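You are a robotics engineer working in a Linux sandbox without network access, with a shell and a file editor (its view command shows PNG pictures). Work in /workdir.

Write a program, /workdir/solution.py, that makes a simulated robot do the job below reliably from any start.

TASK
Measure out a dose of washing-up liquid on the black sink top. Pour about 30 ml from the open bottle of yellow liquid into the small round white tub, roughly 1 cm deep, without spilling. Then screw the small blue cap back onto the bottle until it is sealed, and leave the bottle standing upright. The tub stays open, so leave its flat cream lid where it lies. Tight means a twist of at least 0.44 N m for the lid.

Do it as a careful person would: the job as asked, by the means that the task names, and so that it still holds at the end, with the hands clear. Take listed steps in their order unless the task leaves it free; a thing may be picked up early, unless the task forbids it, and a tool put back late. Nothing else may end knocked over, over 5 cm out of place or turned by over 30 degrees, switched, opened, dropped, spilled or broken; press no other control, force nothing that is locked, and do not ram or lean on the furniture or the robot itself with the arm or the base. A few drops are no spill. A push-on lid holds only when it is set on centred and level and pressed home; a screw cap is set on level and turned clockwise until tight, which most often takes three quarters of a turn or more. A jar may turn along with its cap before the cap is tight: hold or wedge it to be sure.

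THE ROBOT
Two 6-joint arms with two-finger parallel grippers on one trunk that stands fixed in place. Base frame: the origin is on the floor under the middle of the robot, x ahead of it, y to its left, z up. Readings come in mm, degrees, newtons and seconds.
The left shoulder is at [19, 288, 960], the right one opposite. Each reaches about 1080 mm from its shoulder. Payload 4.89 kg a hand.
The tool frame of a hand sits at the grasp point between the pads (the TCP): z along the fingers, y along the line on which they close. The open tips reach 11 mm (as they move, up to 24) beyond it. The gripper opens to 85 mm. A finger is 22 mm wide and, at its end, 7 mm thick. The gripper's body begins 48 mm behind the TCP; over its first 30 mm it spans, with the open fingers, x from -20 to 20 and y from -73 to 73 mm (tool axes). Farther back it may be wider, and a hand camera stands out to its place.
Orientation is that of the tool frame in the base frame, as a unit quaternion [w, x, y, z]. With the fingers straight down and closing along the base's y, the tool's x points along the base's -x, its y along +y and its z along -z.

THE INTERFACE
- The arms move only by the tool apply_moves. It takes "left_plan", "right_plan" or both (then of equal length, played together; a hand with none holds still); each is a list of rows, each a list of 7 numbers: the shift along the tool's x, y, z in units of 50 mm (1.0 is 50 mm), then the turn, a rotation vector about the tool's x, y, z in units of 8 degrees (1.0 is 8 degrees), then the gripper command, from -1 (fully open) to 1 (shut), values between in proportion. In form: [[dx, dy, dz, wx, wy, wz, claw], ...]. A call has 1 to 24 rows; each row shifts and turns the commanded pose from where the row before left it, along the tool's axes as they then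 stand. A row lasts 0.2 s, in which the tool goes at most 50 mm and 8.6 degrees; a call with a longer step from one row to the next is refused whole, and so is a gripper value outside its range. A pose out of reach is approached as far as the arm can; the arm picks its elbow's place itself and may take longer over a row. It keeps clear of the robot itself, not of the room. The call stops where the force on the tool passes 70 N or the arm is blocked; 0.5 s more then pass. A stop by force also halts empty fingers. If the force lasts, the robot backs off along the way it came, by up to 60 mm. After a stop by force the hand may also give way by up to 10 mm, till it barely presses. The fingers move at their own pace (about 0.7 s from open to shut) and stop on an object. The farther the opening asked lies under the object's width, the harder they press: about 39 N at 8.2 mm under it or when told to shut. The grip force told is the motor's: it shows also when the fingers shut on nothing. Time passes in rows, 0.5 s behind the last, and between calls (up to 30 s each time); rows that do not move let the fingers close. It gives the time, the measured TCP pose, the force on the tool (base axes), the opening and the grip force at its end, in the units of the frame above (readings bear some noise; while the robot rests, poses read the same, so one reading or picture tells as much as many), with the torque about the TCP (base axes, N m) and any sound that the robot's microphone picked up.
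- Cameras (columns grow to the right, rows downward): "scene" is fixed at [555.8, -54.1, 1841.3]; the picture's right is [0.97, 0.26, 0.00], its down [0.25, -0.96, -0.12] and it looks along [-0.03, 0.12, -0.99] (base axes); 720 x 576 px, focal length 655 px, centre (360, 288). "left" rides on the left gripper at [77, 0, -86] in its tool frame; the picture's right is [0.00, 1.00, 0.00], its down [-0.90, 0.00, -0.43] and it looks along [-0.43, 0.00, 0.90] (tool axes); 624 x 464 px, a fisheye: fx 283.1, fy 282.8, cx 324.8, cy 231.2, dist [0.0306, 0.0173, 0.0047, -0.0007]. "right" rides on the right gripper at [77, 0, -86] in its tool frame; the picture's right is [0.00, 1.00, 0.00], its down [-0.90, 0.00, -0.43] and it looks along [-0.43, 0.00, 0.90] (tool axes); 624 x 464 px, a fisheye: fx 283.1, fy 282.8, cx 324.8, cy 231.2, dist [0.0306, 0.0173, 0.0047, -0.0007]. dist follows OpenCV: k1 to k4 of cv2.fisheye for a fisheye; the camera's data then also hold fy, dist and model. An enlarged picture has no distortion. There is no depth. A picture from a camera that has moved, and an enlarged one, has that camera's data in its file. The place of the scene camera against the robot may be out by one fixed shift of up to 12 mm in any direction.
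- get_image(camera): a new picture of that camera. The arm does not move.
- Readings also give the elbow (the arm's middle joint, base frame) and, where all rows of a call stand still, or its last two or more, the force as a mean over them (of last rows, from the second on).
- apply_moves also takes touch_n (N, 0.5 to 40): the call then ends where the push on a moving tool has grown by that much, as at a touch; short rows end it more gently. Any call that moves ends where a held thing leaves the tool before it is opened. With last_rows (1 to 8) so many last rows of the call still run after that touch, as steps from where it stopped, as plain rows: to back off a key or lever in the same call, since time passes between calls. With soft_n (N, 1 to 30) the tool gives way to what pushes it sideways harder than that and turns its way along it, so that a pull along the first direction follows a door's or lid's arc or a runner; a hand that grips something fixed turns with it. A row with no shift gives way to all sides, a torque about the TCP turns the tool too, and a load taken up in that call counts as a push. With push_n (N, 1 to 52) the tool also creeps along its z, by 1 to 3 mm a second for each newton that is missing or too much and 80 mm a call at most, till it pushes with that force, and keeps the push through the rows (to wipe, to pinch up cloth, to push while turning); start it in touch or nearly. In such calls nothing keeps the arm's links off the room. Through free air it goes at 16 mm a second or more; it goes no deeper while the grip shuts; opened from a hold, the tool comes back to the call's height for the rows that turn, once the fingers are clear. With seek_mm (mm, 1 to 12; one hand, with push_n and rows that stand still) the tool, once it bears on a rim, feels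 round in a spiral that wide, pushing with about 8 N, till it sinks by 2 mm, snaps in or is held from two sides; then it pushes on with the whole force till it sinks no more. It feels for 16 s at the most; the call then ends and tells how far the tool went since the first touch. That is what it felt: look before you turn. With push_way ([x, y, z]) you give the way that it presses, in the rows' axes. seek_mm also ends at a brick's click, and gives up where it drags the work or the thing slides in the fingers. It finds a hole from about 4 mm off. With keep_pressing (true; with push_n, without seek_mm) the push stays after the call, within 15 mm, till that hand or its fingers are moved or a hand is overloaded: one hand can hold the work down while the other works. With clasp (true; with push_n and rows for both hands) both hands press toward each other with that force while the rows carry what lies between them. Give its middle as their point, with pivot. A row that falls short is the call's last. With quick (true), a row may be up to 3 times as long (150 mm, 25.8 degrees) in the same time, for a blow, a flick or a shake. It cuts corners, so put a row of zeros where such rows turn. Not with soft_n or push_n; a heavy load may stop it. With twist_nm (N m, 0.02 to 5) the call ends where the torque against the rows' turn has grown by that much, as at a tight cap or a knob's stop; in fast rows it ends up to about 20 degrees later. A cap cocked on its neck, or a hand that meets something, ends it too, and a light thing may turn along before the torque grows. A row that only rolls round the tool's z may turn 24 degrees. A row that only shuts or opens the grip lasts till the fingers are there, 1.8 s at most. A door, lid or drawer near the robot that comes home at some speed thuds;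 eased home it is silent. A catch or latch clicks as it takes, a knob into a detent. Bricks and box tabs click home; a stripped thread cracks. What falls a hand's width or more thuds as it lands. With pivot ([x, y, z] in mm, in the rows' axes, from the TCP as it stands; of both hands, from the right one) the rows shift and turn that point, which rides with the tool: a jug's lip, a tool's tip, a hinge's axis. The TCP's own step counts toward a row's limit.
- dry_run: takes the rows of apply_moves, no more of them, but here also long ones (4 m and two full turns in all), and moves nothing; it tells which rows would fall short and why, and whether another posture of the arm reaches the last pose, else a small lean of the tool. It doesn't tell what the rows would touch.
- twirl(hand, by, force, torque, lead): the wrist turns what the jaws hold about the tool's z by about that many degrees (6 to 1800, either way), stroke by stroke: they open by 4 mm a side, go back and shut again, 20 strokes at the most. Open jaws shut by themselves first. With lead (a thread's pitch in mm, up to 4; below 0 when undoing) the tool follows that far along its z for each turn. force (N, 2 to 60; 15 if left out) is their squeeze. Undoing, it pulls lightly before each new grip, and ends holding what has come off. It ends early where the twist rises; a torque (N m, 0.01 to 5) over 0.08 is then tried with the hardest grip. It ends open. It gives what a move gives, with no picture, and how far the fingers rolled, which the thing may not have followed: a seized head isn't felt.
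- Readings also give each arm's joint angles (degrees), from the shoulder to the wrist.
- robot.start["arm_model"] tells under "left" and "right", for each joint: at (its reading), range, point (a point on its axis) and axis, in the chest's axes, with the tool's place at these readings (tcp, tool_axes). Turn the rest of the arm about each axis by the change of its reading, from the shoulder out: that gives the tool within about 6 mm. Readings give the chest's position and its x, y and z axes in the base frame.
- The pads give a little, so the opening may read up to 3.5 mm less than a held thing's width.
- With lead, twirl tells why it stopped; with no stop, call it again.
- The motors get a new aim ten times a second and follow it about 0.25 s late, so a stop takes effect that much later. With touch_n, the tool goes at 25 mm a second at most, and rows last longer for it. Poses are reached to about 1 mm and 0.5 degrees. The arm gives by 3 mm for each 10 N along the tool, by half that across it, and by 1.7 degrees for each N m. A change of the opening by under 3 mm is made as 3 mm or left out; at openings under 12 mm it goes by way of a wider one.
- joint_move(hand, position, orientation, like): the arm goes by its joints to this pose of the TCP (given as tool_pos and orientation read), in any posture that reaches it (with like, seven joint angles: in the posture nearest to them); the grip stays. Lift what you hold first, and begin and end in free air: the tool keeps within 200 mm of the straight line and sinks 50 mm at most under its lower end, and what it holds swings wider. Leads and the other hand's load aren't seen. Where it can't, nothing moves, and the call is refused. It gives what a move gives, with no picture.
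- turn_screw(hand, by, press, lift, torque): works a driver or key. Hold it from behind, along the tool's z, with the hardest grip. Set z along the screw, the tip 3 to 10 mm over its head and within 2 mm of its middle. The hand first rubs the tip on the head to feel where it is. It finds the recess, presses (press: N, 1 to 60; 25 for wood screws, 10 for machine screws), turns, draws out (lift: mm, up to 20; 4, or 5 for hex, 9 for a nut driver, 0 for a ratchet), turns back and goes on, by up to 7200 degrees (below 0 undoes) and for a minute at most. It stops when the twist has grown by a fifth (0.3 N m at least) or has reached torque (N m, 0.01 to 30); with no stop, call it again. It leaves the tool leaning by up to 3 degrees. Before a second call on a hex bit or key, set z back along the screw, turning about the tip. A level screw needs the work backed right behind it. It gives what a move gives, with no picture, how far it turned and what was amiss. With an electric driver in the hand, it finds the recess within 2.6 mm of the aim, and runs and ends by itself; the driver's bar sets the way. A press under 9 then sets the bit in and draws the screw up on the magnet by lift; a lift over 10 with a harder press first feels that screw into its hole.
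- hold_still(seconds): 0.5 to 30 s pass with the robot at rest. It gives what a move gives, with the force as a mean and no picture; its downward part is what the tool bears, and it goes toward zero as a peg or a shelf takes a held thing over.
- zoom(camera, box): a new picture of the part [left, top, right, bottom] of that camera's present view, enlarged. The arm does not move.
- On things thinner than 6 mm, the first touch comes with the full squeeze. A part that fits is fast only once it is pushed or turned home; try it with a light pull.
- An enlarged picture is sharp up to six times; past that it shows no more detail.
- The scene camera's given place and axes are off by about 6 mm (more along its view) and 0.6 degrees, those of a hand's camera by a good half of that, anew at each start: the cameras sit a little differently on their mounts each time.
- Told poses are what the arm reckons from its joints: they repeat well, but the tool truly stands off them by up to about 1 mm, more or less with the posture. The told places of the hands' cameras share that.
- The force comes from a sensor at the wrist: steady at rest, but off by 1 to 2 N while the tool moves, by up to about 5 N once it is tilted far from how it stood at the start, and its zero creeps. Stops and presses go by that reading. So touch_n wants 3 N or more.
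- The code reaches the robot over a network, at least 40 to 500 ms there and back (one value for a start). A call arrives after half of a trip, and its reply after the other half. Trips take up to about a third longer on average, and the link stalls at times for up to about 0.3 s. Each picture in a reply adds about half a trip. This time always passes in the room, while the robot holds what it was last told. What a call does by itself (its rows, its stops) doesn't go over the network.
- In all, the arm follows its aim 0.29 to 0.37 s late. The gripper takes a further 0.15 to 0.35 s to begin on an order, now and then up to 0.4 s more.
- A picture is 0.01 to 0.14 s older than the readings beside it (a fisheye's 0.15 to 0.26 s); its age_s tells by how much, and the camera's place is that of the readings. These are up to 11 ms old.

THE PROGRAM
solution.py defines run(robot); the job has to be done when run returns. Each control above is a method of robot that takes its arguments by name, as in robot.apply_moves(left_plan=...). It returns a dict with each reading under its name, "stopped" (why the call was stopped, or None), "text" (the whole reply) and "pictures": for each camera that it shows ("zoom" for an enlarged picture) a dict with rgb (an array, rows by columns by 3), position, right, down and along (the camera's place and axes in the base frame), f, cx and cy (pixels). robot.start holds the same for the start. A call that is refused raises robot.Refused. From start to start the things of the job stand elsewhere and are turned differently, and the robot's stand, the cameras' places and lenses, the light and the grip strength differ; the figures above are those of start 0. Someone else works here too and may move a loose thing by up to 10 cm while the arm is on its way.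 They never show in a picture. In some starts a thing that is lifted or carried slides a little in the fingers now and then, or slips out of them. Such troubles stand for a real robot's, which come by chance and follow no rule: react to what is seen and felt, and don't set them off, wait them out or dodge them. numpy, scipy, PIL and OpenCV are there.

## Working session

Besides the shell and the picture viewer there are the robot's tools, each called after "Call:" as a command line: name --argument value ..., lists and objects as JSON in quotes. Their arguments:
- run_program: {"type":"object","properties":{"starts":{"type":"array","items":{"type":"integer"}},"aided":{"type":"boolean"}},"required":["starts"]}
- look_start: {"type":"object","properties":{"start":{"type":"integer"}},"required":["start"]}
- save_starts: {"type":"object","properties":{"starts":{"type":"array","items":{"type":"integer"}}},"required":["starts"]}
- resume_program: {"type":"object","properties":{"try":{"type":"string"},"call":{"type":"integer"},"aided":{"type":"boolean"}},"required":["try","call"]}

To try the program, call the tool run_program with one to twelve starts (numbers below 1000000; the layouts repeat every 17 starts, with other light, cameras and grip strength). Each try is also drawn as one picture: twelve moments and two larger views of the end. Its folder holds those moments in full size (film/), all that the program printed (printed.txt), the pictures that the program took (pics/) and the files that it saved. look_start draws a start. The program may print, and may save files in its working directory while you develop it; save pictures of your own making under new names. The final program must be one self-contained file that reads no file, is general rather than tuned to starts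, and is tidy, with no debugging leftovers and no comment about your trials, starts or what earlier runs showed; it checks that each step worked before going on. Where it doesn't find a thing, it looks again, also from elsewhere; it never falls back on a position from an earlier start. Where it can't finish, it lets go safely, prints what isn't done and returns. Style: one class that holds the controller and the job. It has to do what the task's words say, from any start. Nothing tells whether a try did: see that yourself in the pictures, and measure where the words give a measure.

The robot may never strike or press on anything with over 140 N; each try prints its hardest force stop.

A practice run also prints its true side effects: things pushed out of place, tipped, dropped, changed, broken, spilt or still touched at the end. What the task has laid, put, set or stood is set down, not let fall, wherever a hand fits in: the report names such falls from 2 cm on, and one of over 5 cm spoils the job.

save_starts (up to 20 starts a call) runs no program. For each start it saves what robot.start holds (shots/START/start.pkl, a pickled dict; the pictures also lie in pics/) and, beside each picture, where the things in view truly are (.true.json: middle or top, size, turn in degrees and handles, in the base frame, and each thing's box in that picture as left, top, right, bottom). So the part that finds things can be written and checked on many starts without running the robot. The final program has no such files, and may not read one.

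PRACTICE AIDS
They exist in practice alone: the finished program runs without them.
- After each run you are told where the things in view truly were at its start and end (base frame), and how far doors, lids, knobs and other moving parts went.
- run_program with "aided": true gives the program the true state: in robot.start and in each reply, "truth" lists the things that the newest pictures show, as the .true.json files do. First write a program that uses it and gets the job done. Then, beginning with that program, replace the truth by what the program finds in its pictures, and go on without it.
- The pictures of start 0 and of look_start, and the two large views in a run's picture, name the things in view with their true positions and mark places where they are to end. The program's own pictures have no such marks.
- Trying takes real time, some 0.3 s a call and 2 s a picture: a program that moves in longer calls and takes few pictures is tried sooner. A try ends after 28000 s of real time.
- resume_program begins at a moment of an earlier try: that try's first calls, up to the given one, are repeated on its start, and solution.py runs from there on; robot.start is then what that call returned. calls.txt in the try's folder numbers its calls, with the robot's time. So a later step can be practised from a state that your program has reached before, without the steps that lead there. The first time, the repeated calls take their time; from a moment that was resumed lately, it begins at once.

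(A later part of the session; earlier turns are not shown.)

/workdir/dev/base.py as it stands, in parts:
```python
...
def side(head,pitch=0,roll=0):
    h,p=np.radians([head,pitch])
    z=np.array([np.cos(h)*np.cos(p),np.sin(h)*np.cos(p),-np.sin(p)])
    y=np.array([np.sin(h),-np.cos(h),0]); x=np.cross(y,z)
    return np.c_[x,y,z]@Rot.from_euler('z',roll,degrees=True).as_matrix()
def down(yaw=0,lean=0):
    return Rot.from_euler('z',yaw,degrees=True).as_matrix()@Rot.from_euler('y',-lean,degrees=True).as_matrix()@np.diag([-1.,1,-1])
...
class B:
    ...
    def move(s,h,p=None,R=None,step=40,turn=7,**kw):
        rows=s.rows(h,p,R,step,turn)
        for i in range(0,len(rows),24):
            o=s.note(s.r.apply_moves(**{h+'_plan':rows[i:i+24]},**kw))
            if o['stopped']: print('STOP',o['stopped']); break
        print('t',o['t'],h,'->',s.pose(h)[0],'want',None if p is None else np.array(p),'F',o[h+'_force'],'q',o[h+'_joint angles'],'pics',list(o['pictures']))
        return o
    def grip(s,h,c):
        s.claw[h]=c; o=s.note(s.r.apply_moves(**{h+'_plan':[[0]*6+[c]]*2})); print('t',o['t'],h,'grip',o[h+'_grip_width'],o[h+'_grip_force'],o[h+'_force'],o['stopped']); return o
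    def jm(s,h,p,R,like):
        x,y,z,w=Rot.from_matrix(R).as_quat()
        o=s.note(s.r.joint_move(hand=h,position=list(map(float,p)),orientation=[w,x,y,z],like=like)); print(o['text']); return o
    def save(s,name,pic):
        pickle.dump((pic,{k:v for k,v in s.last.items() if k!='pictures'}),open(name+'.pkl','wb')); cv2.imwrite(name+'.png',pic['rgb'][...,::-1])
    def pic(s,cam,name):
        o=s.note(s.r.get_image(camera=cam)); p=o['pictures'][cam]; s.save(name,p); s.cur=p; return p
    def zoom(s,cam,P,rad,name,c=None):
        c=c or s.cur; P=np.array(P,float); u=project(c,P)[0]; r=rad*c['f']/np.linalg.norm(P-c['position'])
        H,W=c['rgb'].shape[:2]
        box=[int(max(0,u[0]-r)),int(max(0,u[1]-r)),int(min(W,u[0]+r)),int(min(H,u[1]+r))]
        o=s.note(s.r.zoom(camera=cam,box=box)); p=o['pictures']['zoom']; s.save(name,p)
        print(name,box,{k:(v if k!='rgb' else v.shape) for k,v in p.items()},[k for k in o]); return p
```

```bash
cd /workdir/runs/002_start4; ls . pics film; head -c 3000 printed.txt; cat calls.txt | head -30; cat > /workdir/dev/sheet.py <<'E'
import sys
from PIL import Image
out=sys.argv[1]; cols=int(sys.argv[2]); w=int(sys.argv[3]); fs=sys.argv[4:]
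ims=[Image.open(f).convert('RGB') for f in fs]
ims=[i.resize((w,int(i.height*w/i.width)),Image.LANCZOS) for i in ims]
h=max(i.height for i in ims)
W=Image.new('RGB',(w*cols,h*((len(ims)+cols-1)//cols)))
for j,i in enumerate(ims): W.paste(i,(w*(j%cols),h*(j//cols)))
W.save(out)
E
python3 /workdir/dev/sheet.py /workdir/pics/a.png 3 624 room1.png room2.png r1.png r2.png r3.png l2.png;python3 /workdir/dev/sheet.py /workdir/pics/b.png 3 624 r2z.png r3z.png l1z.png l2z.png s1.png s2.png
```

```text
.:
calls.txt
film
film.png
l1.pkl
l1.png
l1z.pkl
l1z.png
l2.pkl
l2.png
l2z.pkl
l2z.png
pics
printed.txt
r1.pkl
r1.png
r2.pkl
r2.png
r2z.pkl
r2z.png
r3.pkl
r3.png
r3z.pkl
r3z.png
room1.pkl
room1.png
room2.pkl
room2.png
s1.pkl
s1.png
s2.pkl
s2.png
solution.py

film:
00_0s.png
01_5s.png
02_5s.png
03_10s.png
04_15s.png
05_15s.png
06_20s.png
07_20s.png
08_26s.png
09_30s.png
10_30s.png
11_30s.png

pics:
000_left.json
000_left.png
000_right.json
000_right.png
000_scene.json
000_scene.png
002_left.json
002_left.png
004_left.json
004_left.png
010_right.json
010_right.png
011_scene.json
011_scene.png
013_right.json
013_right.png
014_zoom.json
014_zoom.png
016_right.json
016_right.png
018_zoom.json
018_zoom.png
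020_left.json
020_left.png
021_zoom.json
021_zoom.png
025_left.json
025_left.png
026_zoom.json
026_zoom.png
027_scene.json
027_scene.png
t 2.1 left -> [ 399.5  249.9 1250.2] want [ 400  250 1250] F [0.8, 1.0, 1.9] q [10.4, -36.2, 0.0, 116.0, 119.3, 96.7, 7.8] pics []
t 5.0 left -> [ 400.4  249.8 1249.3] want [ 400  250 1250] F [-0.4, 1.7, 2.3] q [-34.8, -60.7, 0.0, 138.8, 132.0, 34.3, -29.9] pics []
t 8.6 left -> [ 429.6  249.9 1250.1] want [ 430  250 1250] F [0.8, -0.1, 0.1] q [5.6, -12.2, 0.0, 84.8, 72.6, 90.1, 5.7] pics []
t 10.4 right -> [ 399.9 -250.  1199.9] want [ 400 -250 1200] F [0.1, 0.0, -0.1] q [5.6, -17.7, 0.0, 96.3, 78.5, 89.6, 5.7] pics []
t: 14.3
left_tool_pos: [429.5, 250.1, 1250.2]
left_orientation: [-0.001, -0.001, 1.0, 0.001]
left_force: [0.6, 0.1, 0.5]
left_torque: [-0.01, 0.08, -0.02]
left_grip_width: 85.2
left_grip_force: 0.0
left_joint angles: [5.5, -12.2, 0.0, 84.8, 72.5, 90.1, 5.7]
left_elbow: [-29.9, 422.1, 1375.0]
right_tool_pos: [480.2, -200.0, 1079.9]
right_orientation: [-0.186, 0.682, 0.184, 0.683]
right_force: [-0.4, 1.4, -0.6]
right_torque: [-0.05, -0.04, -0.25]
right_grip_width: 85.2
right_grip_force: 0.0
right_joint angles: [-10.3, -22.3, 0.0, 138.6, 26.5, -49.3, 0.2]
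right_elbow: [-97.0, -383.9, 1353.0]
chest position: [0.2, 0.1, 960.1]
chest axes: [[1.0, 0.0, 0.0], [0.0, 1.0, 0.0], [0.0, 0.0, 1.0]]
t 17.4 right -> [523.2   7.5 999.1] want [ 522.8    8.  1000. ] F [0.2, 0.5, -0.5] q [30.8, 12.9, 0.0, 121.6, 44.5, -90.9, -0.2] pics []
r2z [208, 119, 439, 350] {'position': array([ 448.5,  -34.8, 1075.8]), 'right': array([ 0.5, -0.9,  0. ]), 'down': array([-0.4, -0.2, -0.9]), 'along': array([ 0.8,  0.4, -0.4]), 'f': 686.0, 'cx': 315.8, 'cy': 301.9, 'age_s': 0.16, 'rgb': (624, 624, 3)} ['stopped', 'text', '2.42 times; it has an f, cx and cy of its own', 'truth', 'pictures']
t 20.0 right -> [609.9  57.4 944.9] want [609.4  58.  945. ] F [-0.5, 1.0, 0.0] q [30.6, 29.1, 0.0, 107.8, 47.0, -90.9, -0.2] pics []
r3z [262, 46, 384, 168] {'position': array([ 535.1,   15.1, 1021.7]), 'right': array([ 0.5, -0.9,  0. ]), 'down': array([-0.4, -0.2, -0.9]), 'along': array([ 0.8,  0.4, -0.4]), 'f': 1161.0, 'cx': 320.9, 'cy': 887.3, 'age_s': 0.172, 'rgb': (624, 624, 3)} ['stopped', 'text', '4.10 times; it has an f, cx and cy of its own', 'truth', 'pictures']
t 23.4 left -> [569.7 149.5 987.6] want [570. 150. 988.] F [0.0, -0.4, 0.6] q [14.7, 13.3, 0.0, 98.1, 111.0, 90.3, 14.3] pics []
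l1z [313, 161, 381, 230] {'position': array([ 493.3,  149.4, 1073.1]), 'right': array([0., 1., 0.]), 'down': array([ 0.9, -0. ,  0.4]), 'along': array([ 0.4,  0. , -0.9]), 'f': 2327.8, 'cx': 123.1, 'cy': 615.0, 'age_s': 0.216, 'rgb': (624, 624, 3)} ['stopped', 'text', '8.22 times; it has an f, cx and cy of its own', 'truth', 'pictures']
t 26.1 left -> [ 569.5  150.5 1120.1] want [ 570.  150. 1120.] F [0.0, 0.2, -0.1] q [14.3, 9.2, 0.0, 83.4, 92.8, 89.8, 14.5] pics []
STOP stopped in row 7 (left hand): the force on the tool passed its limit at 81 N (the readings are from after the stop); the commanded pose is now the measured one
t 28.7 left -> [ 642.5  126.5 1109.5] want [ 696.  108. 1 2.1 s apply_moves
2 2.4 s get_image
3 5.0 s apply_moves
4 5.3 s get_image
5 8.6 s apply_moves
6 10.4 s apply_moves
7 14.3 s joint_move
8 14.6 s get_image
9 15.0 s get_image
10 17.4 s apply_moves
11 17.6 s get_image
12 18.1 s zoom
13 20.0 s apply_moves
14 20.3 s get_image
15 20.7 s zoom
16 23.4 s apply_moves
17 23.7 s get_image
18 24.2 s zoom
19 26.1 s apply_moves
20 28.7 s apply_moves
21 29.0 s get_image
22 29.4 s zoom
23 29.9 s get_image
```

View /workdir/pics/a.png

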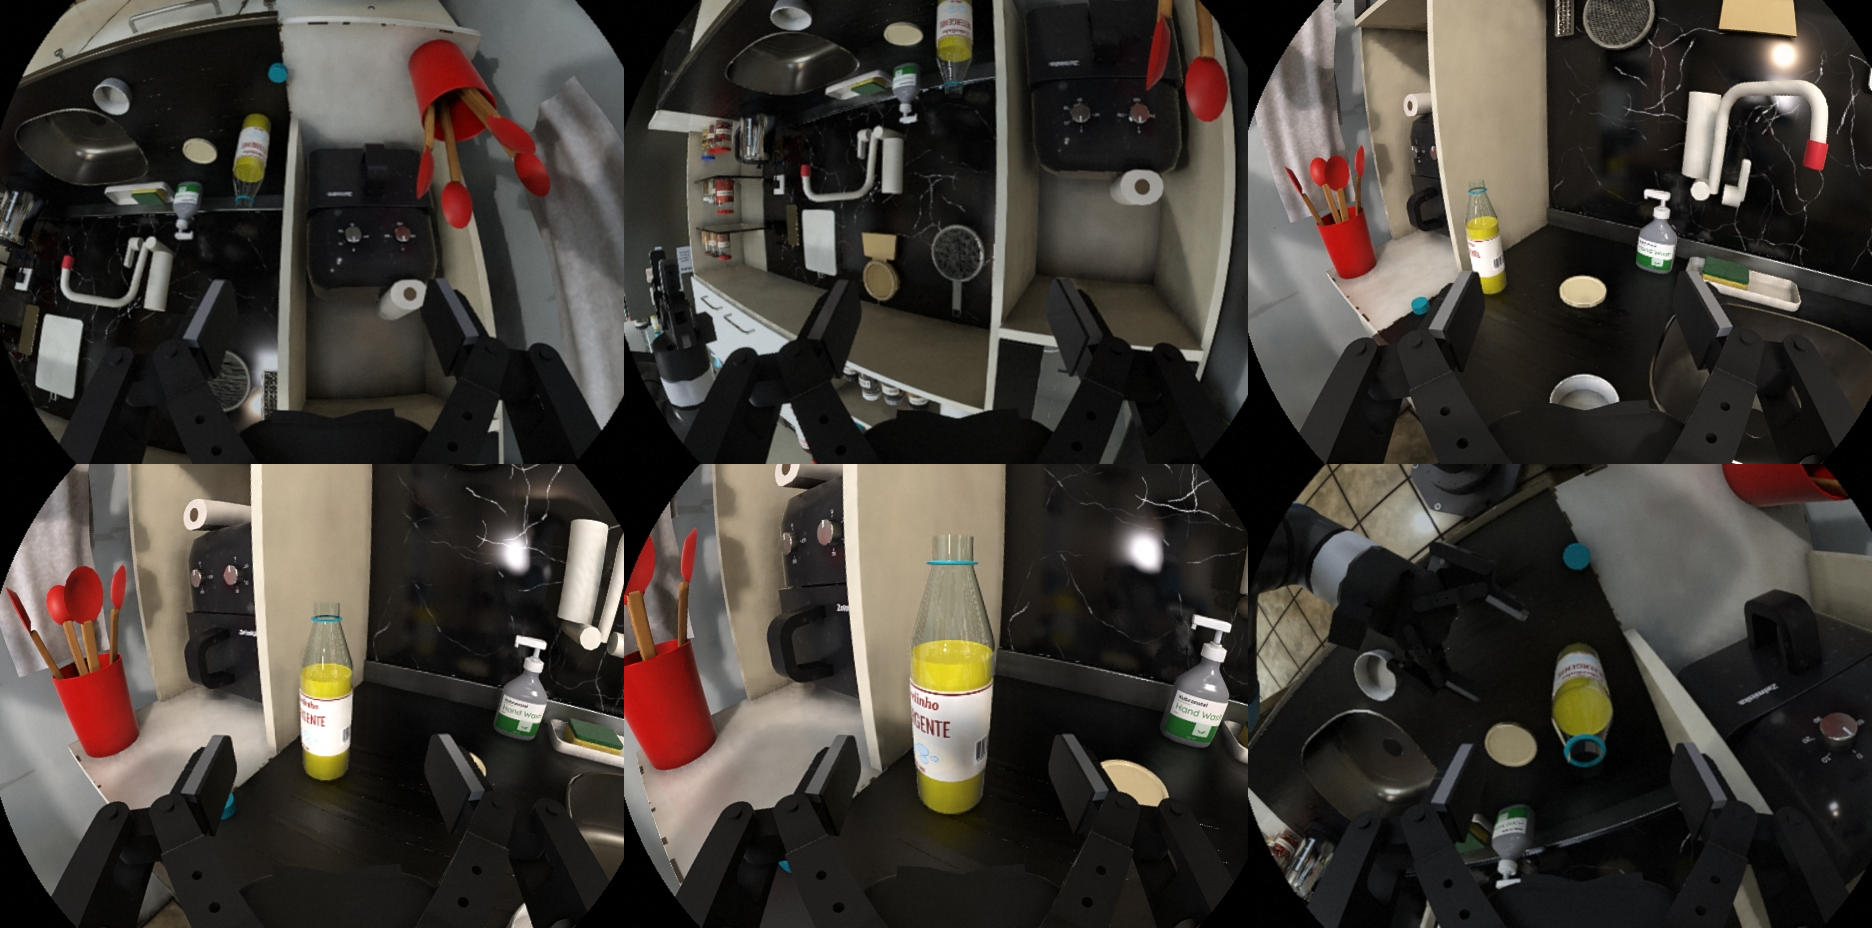

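View /workdir/pics/b.png

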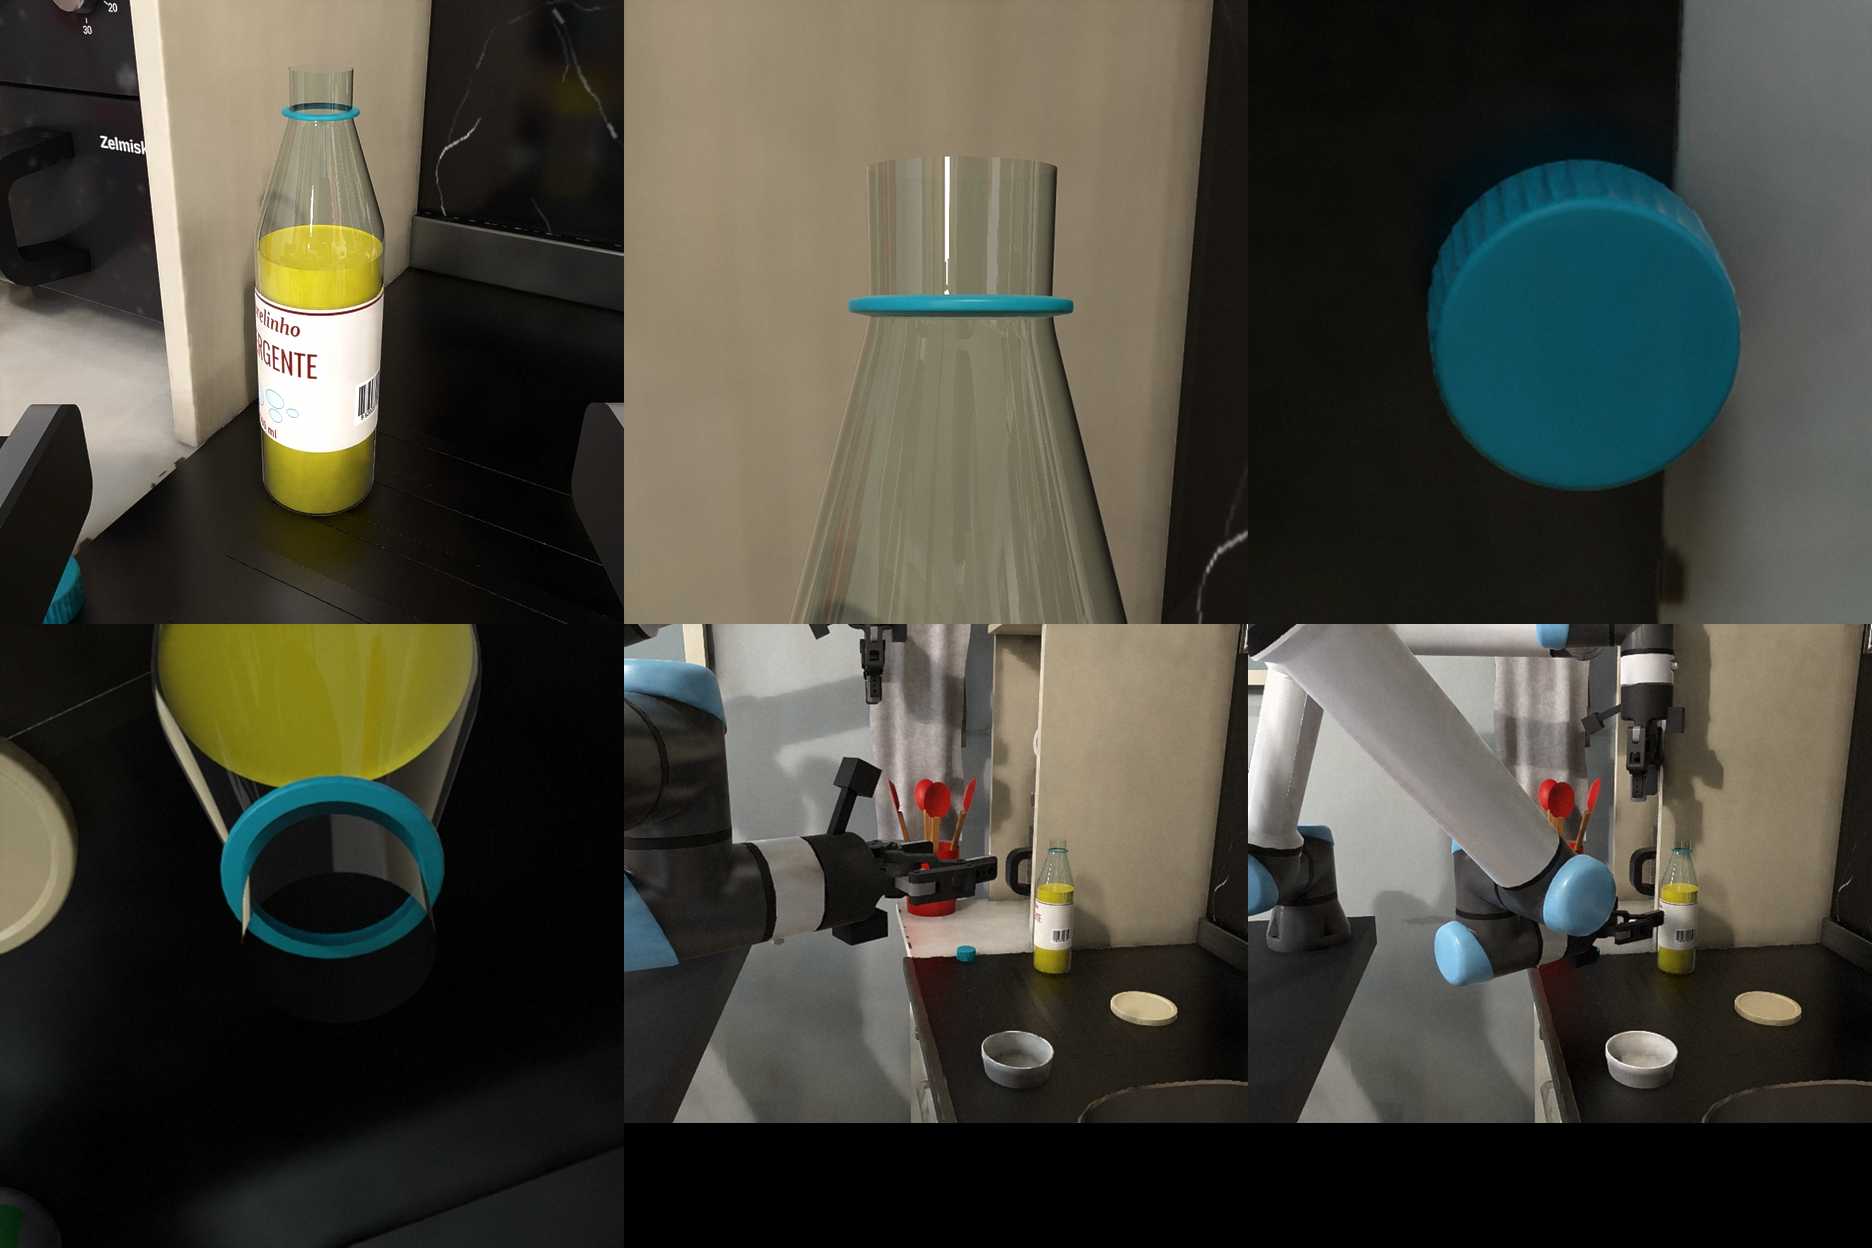

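```bash
cd /workdir/dev; cat > geo.py <<'E'
import numpy as np,pickle,cv2
from base import *
def rays(c,uv):
    uv=np.atleast_2d(uv).astype(float); x=(uv[:,0]-c['cx'])/c['f']; y=(uv[:,1]-c['cy'])/c.get('fy',c['f'])
    if c.get('model')=='fisheye':
        td=np.hypot(x,y)+1e-9; t=td.copy(); k=c['dist']
        for _ in range(10): t=t-(t*(1+k[0]*t**2+k[1]*t**4+k[2]*t**6+k[3]*t**8)-td)/(1+3*k[0]*t**2+5*k[1]*t**4+7*k[2]*t**6+9*k[3]*t**8)
        x,y,z=np.sin(t)*x/td,np.sin(t)*y/td,np.cos(t)
    else: z=np.ones_like(x)
    d=np.outer(x,c['right'])+np.outer(y,c['down'])+np.outer(z,c['along']); return d/np.linalg.norm(d,axis=1,keepdims=True)
def onz(c,uv,z):
    d=rays(c,uv); return c['position']+d*((z-c['position'][2])/d[:,2])[:,None]
def onplane(c,uv,p,n):
    d=rays(c,uv); n=np.array(n,float); return c['position']+d*(((np.array(p)-c['position'])@n)/(d@n))[:,None]
def tri(*obs):
    A=np.zeros((3,3));b=np.zeros(3)
    for c,uv in obs:
        d=rays(c,uv)[0];M=np.eye(3)-np.outer(d,d);A+=M;b+=M@c['position']
    return np.linalg.solve(A,b)
def L(f): return pickle.load(open(f,'rb'))[0]
def S(i,c): return pickle.load(open(f'/workdir/shots/{i}/start.pkl','rb'))['pictures'][c]
E
python3 - <<'E'
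from geo import *
d='/workdir/runs/002_start4/'
r2z=L(d+'r2z.pkl');r3z=L(d+'r3z.pkl');room1=L(d+'room1.pkl');room2=L(d+'room2.pkl');r1=L(d+'r1.pkl');l2=L(d+'l2.pkl');s1=L(d+'s1.pkl')
print('panel',onz(r2z,[[177,440],[196,445],[408,266]],830))
print('panel',onz(room1,[[292,120],[300,120]],830))
n=side(30)[:,2]
print('bottle z3',onplane(r3z,[[243,166],[433,166],[224,306],[450,306],[245,296],[429,296],[244,318],[428,318],[168,622],[503,622]],[696,108,0],n))
print('bottle z2',onplane(r2z,[[289,68],[353,68],[281,112],[360,112],[256,235],[385,235],[254,290],[384,290],[263,480],[374,480]],[696,108,0],n))
print('tap tip',tri((room1,[68,262]),(r1,[567,156])),tri((room2,[182,171]),(r1,[567,156])))
print('tap top',tri((room1,[100,305]),(r1,[530,88])))
print('soap top',tri((room1,[184,235]),(r1,[412,193])))
# shelf front edge
s7=S(7,'scene'); s16=S(16,'scene')
for uv in [[70,296],[200,372],[360,408]]:
    print([onplane(room2,uv,[x,0,0],[1,0,0])[0] for x in (700,750)])
print('s0',[onplane(S(0,'scene'),[[705,400],[680,570]],[x,0,0],[1,0,0]) for x in (700,750)])
print('s7',[onplane(s7,[[380,572],[715,425]],[x,0,0],[1,0,0]) for x in (700,750)])
print('counter edge',onz(S(0,'scene'),[[368,176],[265,560],[378,178]],830))
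print('sink',onz(S(0,'scene'),[[440,453],[335,560],[537,540]],830))
R=side(30);p=np.array([480.2,-200,1079.9])
k=720/624
print('gripper',(onplane(s1,np.array([[235,320],[232,135],[255,145],[210,310],[262,312],[150,320],[30,345]])*k,p,R[:,1])-p)@R)
E
```

```text
panel [[ 691.3  196.9  830. ]
 [ 693.1  184.3  830. ]
 [1003.9  183.9  830. ]]
panel [[691.  183.7 830. ]
 [691.6 200.1 830. ]]
bottle z3 [[ 690.9  116.8 1041.9]
 [ 703.9   94.3 1042. ]
 [ 689.3  119.5 1024.8]
 [ 705.5   91.5 1024.9]
 [ 690.9  116.9 1026. ]
 [ 704.    94.2 1026.1]
 [ 690.7  117.1 1023.2]
 [ 704.    94.2 1023.3]
 [ 684.1  128.6  979.5]
 [ 710.9   82.2  979.7]]
bottle z2 [[ 691.1  116.5 1041.8]
 [ 703.8   94.5 1041.8]
 [ 689.3  119.6 1024.7]
 [ 705.4   91.6 1024.7]
 [ 683.3  130.   971.5]
 [ 711.8   80.7  971.6]
 [ 682.4  131.5  944.8]
 [ 712.2   80.   944.9]
 [ 682.8  130.8  834.6]
 [ 712.1   80.1  834.6]]
tap tip [ 767.6 -350.9 1125.9] [ 763.2 -350.2 1127.5]
tap top [ 866.4 -309.4 1203.7]
soap top [ 935.3 -131.5  986.7]
[array([  700. , -1446.4,  1711.4]), array([  750. , -1666.5,  1775.5])]
[array([ 700. , -245. , 1639.8]), array([ 750. , -313.4, 1694.7])]
[array([ 700. ,  180.8, 1562.2]), array([ 750. ,  166.4, 1607.3])]
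s0 [array([[ 700. ,  -29.9, 1561.3],
       [ 700. ,  -98.9, 1567.9]]), array([[ 750. ,  -21.5, 1464.2],
       [ 750. , -114.4, 1473.1]])]
s7 [array([[ 700. ,  -99.1, 1546.8],
       [ 700. ,  187.3, 1547.1]]), array([[ 750. , -115.3, 1354. ],
       [ 750. ,  259. , 1354.4]])]
counter edge [[ 490.5  241.3  830. ]
 [ 492.3 -363.5  830. ]
 [ 506.7  242.2  830. ]]
sink [[ 705.3 -146.8  830. ]
 [ 592.5 -336.9  830. ]
 [ 875.3 -232.4  830. ]]
gripper [[ -50.6   -0.  -108.8]
 [ 100.7    0.  -106.3]
 [  92.4   -0.   -85.4]
 [ -37.    -0.  -131.5]
 [ -49.4    0.   -82. ]
 [ -34.3   -0.  -182. ]
 [ -33.1   -0.  -265.7]]
```

```bash
cd /workdir/dev
cat > e2.py <<'E'
def run(robot):
    b=B(robot); T=b.truth
    bot=np.array(T['detergent bottle']['centre']); tub=np.array(T['food tub']['centre']); cap=np.array(T['lid']['centre'])
    b.move('right',[400,-250,1200],down())
    b.jm('right',[480,-200,1080],side(30),[10,10,0,115,55,-70,0])
    d=side(30)[:,2]
    p=bot-d*110; p[2]=1000; b.move('right',p,side(30))
    p[2]=945; b.move('right',p,side(30))
    p=bot*1.; p[2]=945; b.move('right',p,side(30),step=15)
    print('F0',robot.hold_still(seconds=1)['right_force'])
    b.grip('right',1); b.pic('right','g0')
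    b.move('right',p+[0,0,15],side(30),step=8); b.pic('right','g1')
    for i in range(3): o=robot.hold_still(seconds=1); print('F1',o['right_force'],o['right_torque'])
    h=15; m=np.array([-np.sin(np.radians(h)),np.cos(np.radians(h)),0])
    def pp(th):
        t=np.radians(th); R=side(h,0,-th)
        lip=tub-m*10; lip[2]=845+max(60*np.sin(t)+113*np.cos(t),208*np.cos(t)+16*np.sin(t))+(30*np.cos(t)**8)
        lip=lip-m*max(0,50-th)*1.5
        return lip-R@[93,-13,0],R
    print(pp(60)[1])
    q=p+[0,0,50]; b.move('right',q,side(30),step=15)
    b.move('right',*pp(0),step=25)
    a=np.radians(h+125); u=np.array([np.cos(a),np.sin(a),0]); R=down(h+125-180,25)
    cam=tub+u*220; cam[2]=1040
    pl=cam-R@[77,0,-86]
    b.move('left',pl+[0,0,120],R); b.move('left',pl,R)
    b.pic('left','o0'); b.zoom('left',tub,60,'o0z')
    for th in [10,20,30,40,50,60,65]:
        b.move('right',*pp(th),step=15,turn=4)
    b.pic('left','o65'); b.pic('right','r65'); b.pic('scene','s65')
    print(b.truth['detergent bottle'],b.truth['food tub'])
    b.cur=b.pic('left','o65')
    for th in range(68,80):
        b.move('right',*pp(th),step=15,turn=4)
        b.zoom('left',tub+[0,0,50],100,f'z{th}')
        o=robot.hold_still(seconds=0.5); print(th,o['right_force'],o['right_torque'])
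    b.move('right',*pp(60),step=15,turn=6)
    b.zoom('left',tub,60,'o1z')
    for th in [40,20,0]: b.move('right',*pp(th),step=15,turn=4)
    b.zoom('left',tub,60,'o2z')
    b.pic('right','g2')
    for i in range(3): o=robot.hold_still(seconds=1); print('F1',o['right_force'],o['right_torque'])
    print(b.truth['detergent bottle'],b.truth['food tub'])
E
sed -i "s/print(name,box,{k.*for k in o\]); return p/return p/; s/,'pics',list(o\['pictures'\]))/)/; s/print(o\['text'\]); return o/print('jm',o[h+'_joint angles']); return o/" base.py; cat base.py e2.py > ../solution.py
```

```text
(no output)
```

Call:
run_program --starts '[4]' --aided true

```text
start 4: the program ran to its end; ended at 99 s after 76 calls; force stops 0; side effects: detergent is still touched; picture: runs/003_start4/film.png
truly, at the start (base frame, mm): detergent bottle middle [696.0, 108.0, 934.0], turned -120.0 degrees; food tub middle [561.0, -165.0, 844.0], turned 164.0 degrees; silicone spoon middle [550.0, 398.0, 965.0], turned -90.0 degrees; air fryer timer dial middle [748.0, 297.0, 1066.0], turned to 0.0 degrees (shut 0.0, open 270.0); silicone spoon middle [503.0, 445.0, 966.0], turned 180.0 degrees; silicone spoon middle [597.0, 445.0, 965.0], turned 0.0 degrees; air fryer temperature dial middle [748.0, 387.0, 1066.0], turned to 0.0 degrees (shut 0.0, open 270.0); white cloth middle [545.0, 599.0, 1264.0], its own corners [[448.0, 604.0, 955.0], [642.0, 595.0, 947.0], [653.0, 616.0, 1160.0], [446.0, 606.0, 1156.0]], 3% lying open; silicone spoon middle [550.0, 491.0, 961.0], turned 89.0 degrees; lid middle [570.0, 170.0, 838.0], turned -90.0 degrees
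truly, at the end (base frame, mm): detergent bottle middle [586.0, -259.0, 973.0], turned -127.0 degrees; food tub middle [561.0, -165.0, 844.0], turned 165.0 degrees; kitchen tap lever middle [900.0, -269.0, 1029.0], turned to 0.0 degrees (shut 0.0, open 90.0); lid middle [770.0, -50.0, 835.0], turned -90.0 degrees; lid middle [570.0, 170.0, 838.0], turned -90.0 degrees; soap dispenser middle [920.0, -141.0, 898.0], turned -90.0 degrees; sponge middle [928.0, -291.0, 850.0]; plastic tray middle [928.0, -331.0, 841.0], turned -90.0 degrees
truly, parts that move: air fryer timer dial turns from 0 (shut) to 270 (open) degrees: 0 at the start, 0 to 0 on the way, 0 at the end; air fryer temperature dial turns from 0 (shut) to 270 (open) degrees: 0 at the start, 0 to 0 on the way, 0 at the end; kitchen tap lever turns from 0 (shut) to 90 (open) degrees: 0 at the start, 0 to 0 on the way, 0 at the end; air fryer basket slides from 0 (shut) to 145 (open) mm: 0 at the start, 0 to 0 on the way, 0 at the end; soap dispenser pump slides from 0 (shut) to 13 (open) mm: -0 at the start, -0 to -0 on the way, -0 at the end
ght -> [ 587.5 -263.6  920.8] want [ 587.4 -263.7  920.5] F [-0.2, 0.8, -4.6] q [-8.1, 14.0, 0.0, 139.5, 63.2, -66.8, -71.1]
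71 [-0.1, 1.0, -5.1] [0.13, 0.01, -0.18]
t 61.4 right -> [ 587.4 -263.9  920.9] want [ 587.5 -264.   920.6] F [0.3, 0.7, -4.7] q [-8.2, 14.1, 0.0, 139.6, 63.6, -66.8, -71.9]
72 [0.2, 0.7, -4.5] [0.11, 0.08, -0.13]
t 64.3 right -> [ 587.5 -264.   920.1] want [ 587.6 -264.2  920.7] F [0.7, 0.4, -4.5] q [-8.2, 14.2, 0.0, 139.6, 63.6, -66.8, -73.2]
73 [0.8, 0.5, -4.4] [0.09, 0.08, -0.07]
t 67.2 right -> [ 588.4 -264.4  920.5] want [ 587.7 -264.5  920.7] F [0.0, 1.0, -4.5] q [-8.2, 14.2, 0.0, 139.4, 63.6, -66.8, -74.0]
74 [0.1, 0.6, -4.3] [0.11, 0.12, -0.14]
t 70.1 right -> [ 586.8 -264.9  921. ] want [ 587.7 -264.7  920.7] F [-0.1, 0.7, -4.7] q [-8.4, 14.0, 0.0, 139.7, 63.8, -66.5, -74.8]
75 [-0.3, 1.1, -4.6] [0.11, 0.08, -0.2]
t 73.1 right -> [ 588.  -265.1  920.8] want [ 587.8 -264.9  920.7] F [-0.4, 0.7, -5.4] q [-8.0, 14.0, 0.0, 139.5, 63.4, -67.4, -76.2]
76 [-0.2, 0.8, -5.2] [0.12, -0.01, -0.15]
t 76.0 right -> [ 588.  -264.7  920.3] want [ 587.8 -265.   920.6] F [0.1, 0.7, -4.5] q [-8.4, 14.2, 0.0, 139.5, 63.8, -66.4, -77.0]
77 [0.0, 0.8, -4.6] [0.1, 0.07, -0.15]
t 79.0 right -> [ 588.1 -264.7  920.7] want [ 587.8 -265.1  920.6] F [0.0, 1.1, -4.9] q [-8.4, 14.2, 0.0, 139.6, 64.0, -66.5, -78.0]
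78 [-0.2, 1.0, -5.0] [0.12, 0.02, -0.19]
t 82.0 right -> [ 587.3 -265.8  920.4] want [ 587.9 -265.2  920.5] F [0.0, 0.8, -5.2] q [-8.6, 14.2, 0.0, 139.8, 64.0, -66.2, -78.9]
79 [-0.1, 0.9, -5.0] [0.1, 0.01, -0.16]
t 85.5 right -> [ 586.4 -258.9  927.7] want [ 586.1 -258.7  927.7] F [-0.3, 0.6, -5.5] q [-7.1, 12.9, 0.0, 139.3, 62.2, -67.8, -60.0]
t 87.9 right -> [ 585.8 -256.5  955.5] want [ 585.5 -256.5  955.3] F [-0.1, 0.7, -4.7] q [-6.5, 8.0, 0.0, 138.0, 55.9, -68.7, -40.3]
t 90.1 right -> [ 586.7 -260.5  981. ] want [ 586.6 -260.6  981.2] F [-0.1, 1.1, -5.1] q [-7.4, 3.8, 0.0, 136.5, 50.2, -67.6, -20.0]
t 92.2 right -> [ 587.2 -259.6  990.7] want [ 586.4 -259.7  990. ] F [-0.3, 0.4, -5.3] q [-7.3, 2.7, 0.0, 136.1, 49.1, -67.7, 0.2]
F1 [-0.4, 0.2, -5.1] [-0.04, -0.05, -0.08]
F1 [-0.6, 0.3, -4.9] [-0.05, -0.03, -0.1]
F1 [-0.5, 0.5, -5.3] [-0.04, -0.08, -0.12]
{'name': 'detergent bottle', 'centre': [586.0, -259.0, 973.0], 'size': [58.0, 58.0, 208.0], 'yaw': -127.0, 'tilt': 1, 'foot_top_z': [869.0, 1078.0]} {'name': 'food tub', 'centre': [561.0, -165.0, 844.0], 'size': [78.0, 78.0, 27.0], 'yaw': 165.0, 'tilt': 0, 'foot_top_z': [830.0, 857.0]}
```

```bash
cd /workdir/runs/003_start4; head -22 printed.txt | cut -c1-170; python3 /workdir/dev/sheet.py /workdir/pics/a.png 3 520 g1.png o0.png o65.png r65.png s65.png o2z.png;python3 /workdir/dev/sheet.py /workdir/pics/b.png 5 320 z7*.png
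```

```text
t 1.7 right -> [ 399.7 -249.8 1199.9] want [ 400 -250 1200] F [-0.3, 0.0, 0.3] q [5.9, -17.6, 0.0, 96.3, 78.6, 89.9, 5.9]
jm [-10.0, -22.4, 0.0, 138.8, 26.8, -49.9, 0.3]
t 8.3 right -> [599.9  52.5 997.7] want [ 600.7   53.  1000. ] F [0.0, 1.0, -0.4] q [30.7, 22.7, 0.0, 107.3, 39.6, -90.7, -0.1]
t 9.7 right -> [601.5  52.9 945.5] want [600.7  53.  945. ] F [-0.8, 1.0, -0.4] q [30.6, 28.2, 0.0, 109.5, 48.0, -90.7, 0.0]
t 12.2 right -> [696.1 108.2 944.3] want [696. 108. 945.] F [-0.4, 1.2, -0.4] q [30.6, 39.1, 0.0, 89.4, 38.2, -90.6, -0.1]
F0 [-0.4, 1.2, -0.4]
t 16.7 right grip 57.7 29.9 [-0.1, 0.9, -0.7] None
t 18.5 right -> [696.  109.  959.8] want [696. 108. 960.] F [-0.2, 1.0, -4.8] q [30.6, 37.9, 0.0, 89.0, 37.0, -90.7, -0.3]
F1 [0.0, 1.0, -4.6] [-0.09, 0.02, -0.16]
F1 [-0.2, 0.7, -4.7] [-0.08, 0.01, -0.13]
F1 [-0.2, 0.9, -4.8] [-0.07, 0.0, -0.15]
[[-0.2  0.1  1. ]
 [ 0.8 -0.5  0.3]
 [ 0.5  0.9  0. ]]
t 26.1 right -> [695.4 107.2 994.7] want [696. 108. 995.] F [-0.3, 1.3, -5.2] q [30.5, 35.1, 0.0, 88.0, 33.2, -90.6, 0.0]
t 30.4 right -> [ 587.7 -259.3  989.9] want [ 586.4 -259.7  990. ] F [0.2, 0.9, -4.4] q [-7.4, 2.7, 0.0, 135.8, 48.3, -67.3, 0.1]
t 33.2 left -> [ 473.5  -91.7 1113.8] want [ 473.8  -91.8 1114.6] F [-0.1, 0.7, 0.4] q [39.3, 9.4, 0.0, 93.4, 127.6, 89.9, -0.8]
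t 34.8 left -> [473.5 -91.9 995.5] want [473.8 -91.8 994.6] F [0.1, 0.2, 0.5] q [39.1, 15.3, 0.0, 105.1, 145.6, 89.4, -0.8]
t 37.2 right -> [ 586.9 -260.5  990.3] want [ 586.6 -260.6  989.8] F [-0.1, 1.0, -5.1] q [-7.6, 2.5, 0.0, 136.1, 48.6, -67.3, -10.0]
t 38.9 right -> [ 586.3 -260.6  980.8] want [ 586.6 -260.6  981.2] F [0.4, 0.7, -5.0] q [-7.3, 4.0, 0.0, 136.9, 51.1, -67.9, -19.9]
t 40.5 right -> [ 585.9 -260.3  968.7] want [ 586.3 -259.4  968.6] F [0.1, 1.0, -4.7] q [-7.6, 5.6, 0.0, 137.4, 52.7, -67.2, -30.1]
t 42.1 right -> [ 585.2 -256.2  955.7] want [ 585.5 -256.5  955.3] F [0.1, 0.9, -4.8] q [-6.8, 8.1, 0.0, 138.2, 56.6, -68.0, -39.6]
```

View /workdir/pics/a.png

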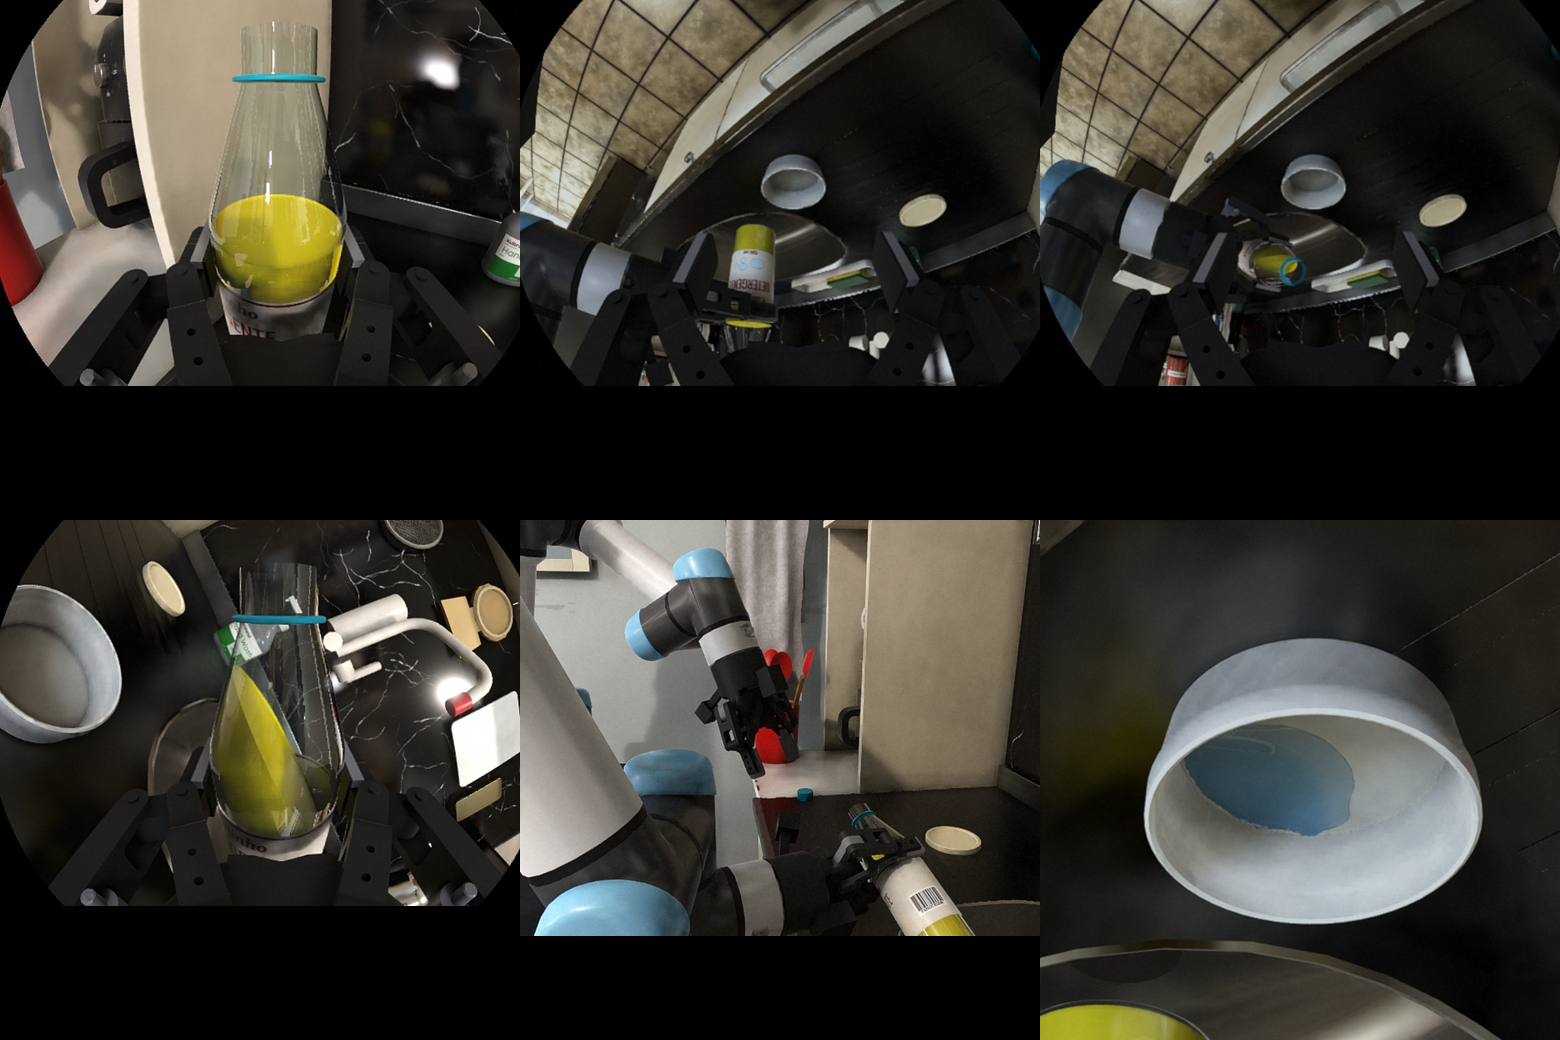

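View /workdir/pics/b.png

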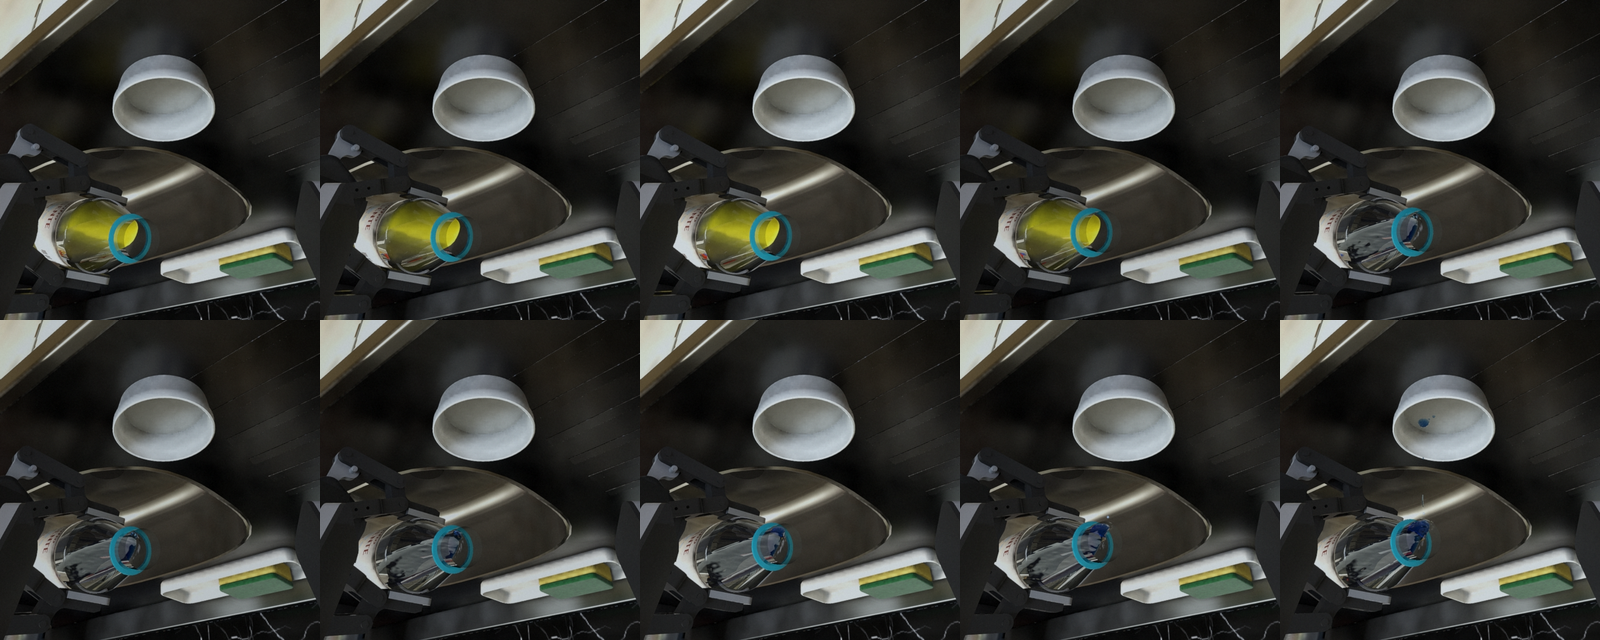

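```bash
cd /workdir/runs/003_start4; python3 /workdir/dev/sheet.py /workdir/pics/a.png 3 624 z79.png o1z.png g2.png; ls film
```

```text
00_0s.png
01_12s.png
02_19s.png
03_30s.png
04_40s.png
05_48s.png
06_53s.png
07_64s.png
08_76s.png
09_88s.png
10_93s.png
11_99s.png
```

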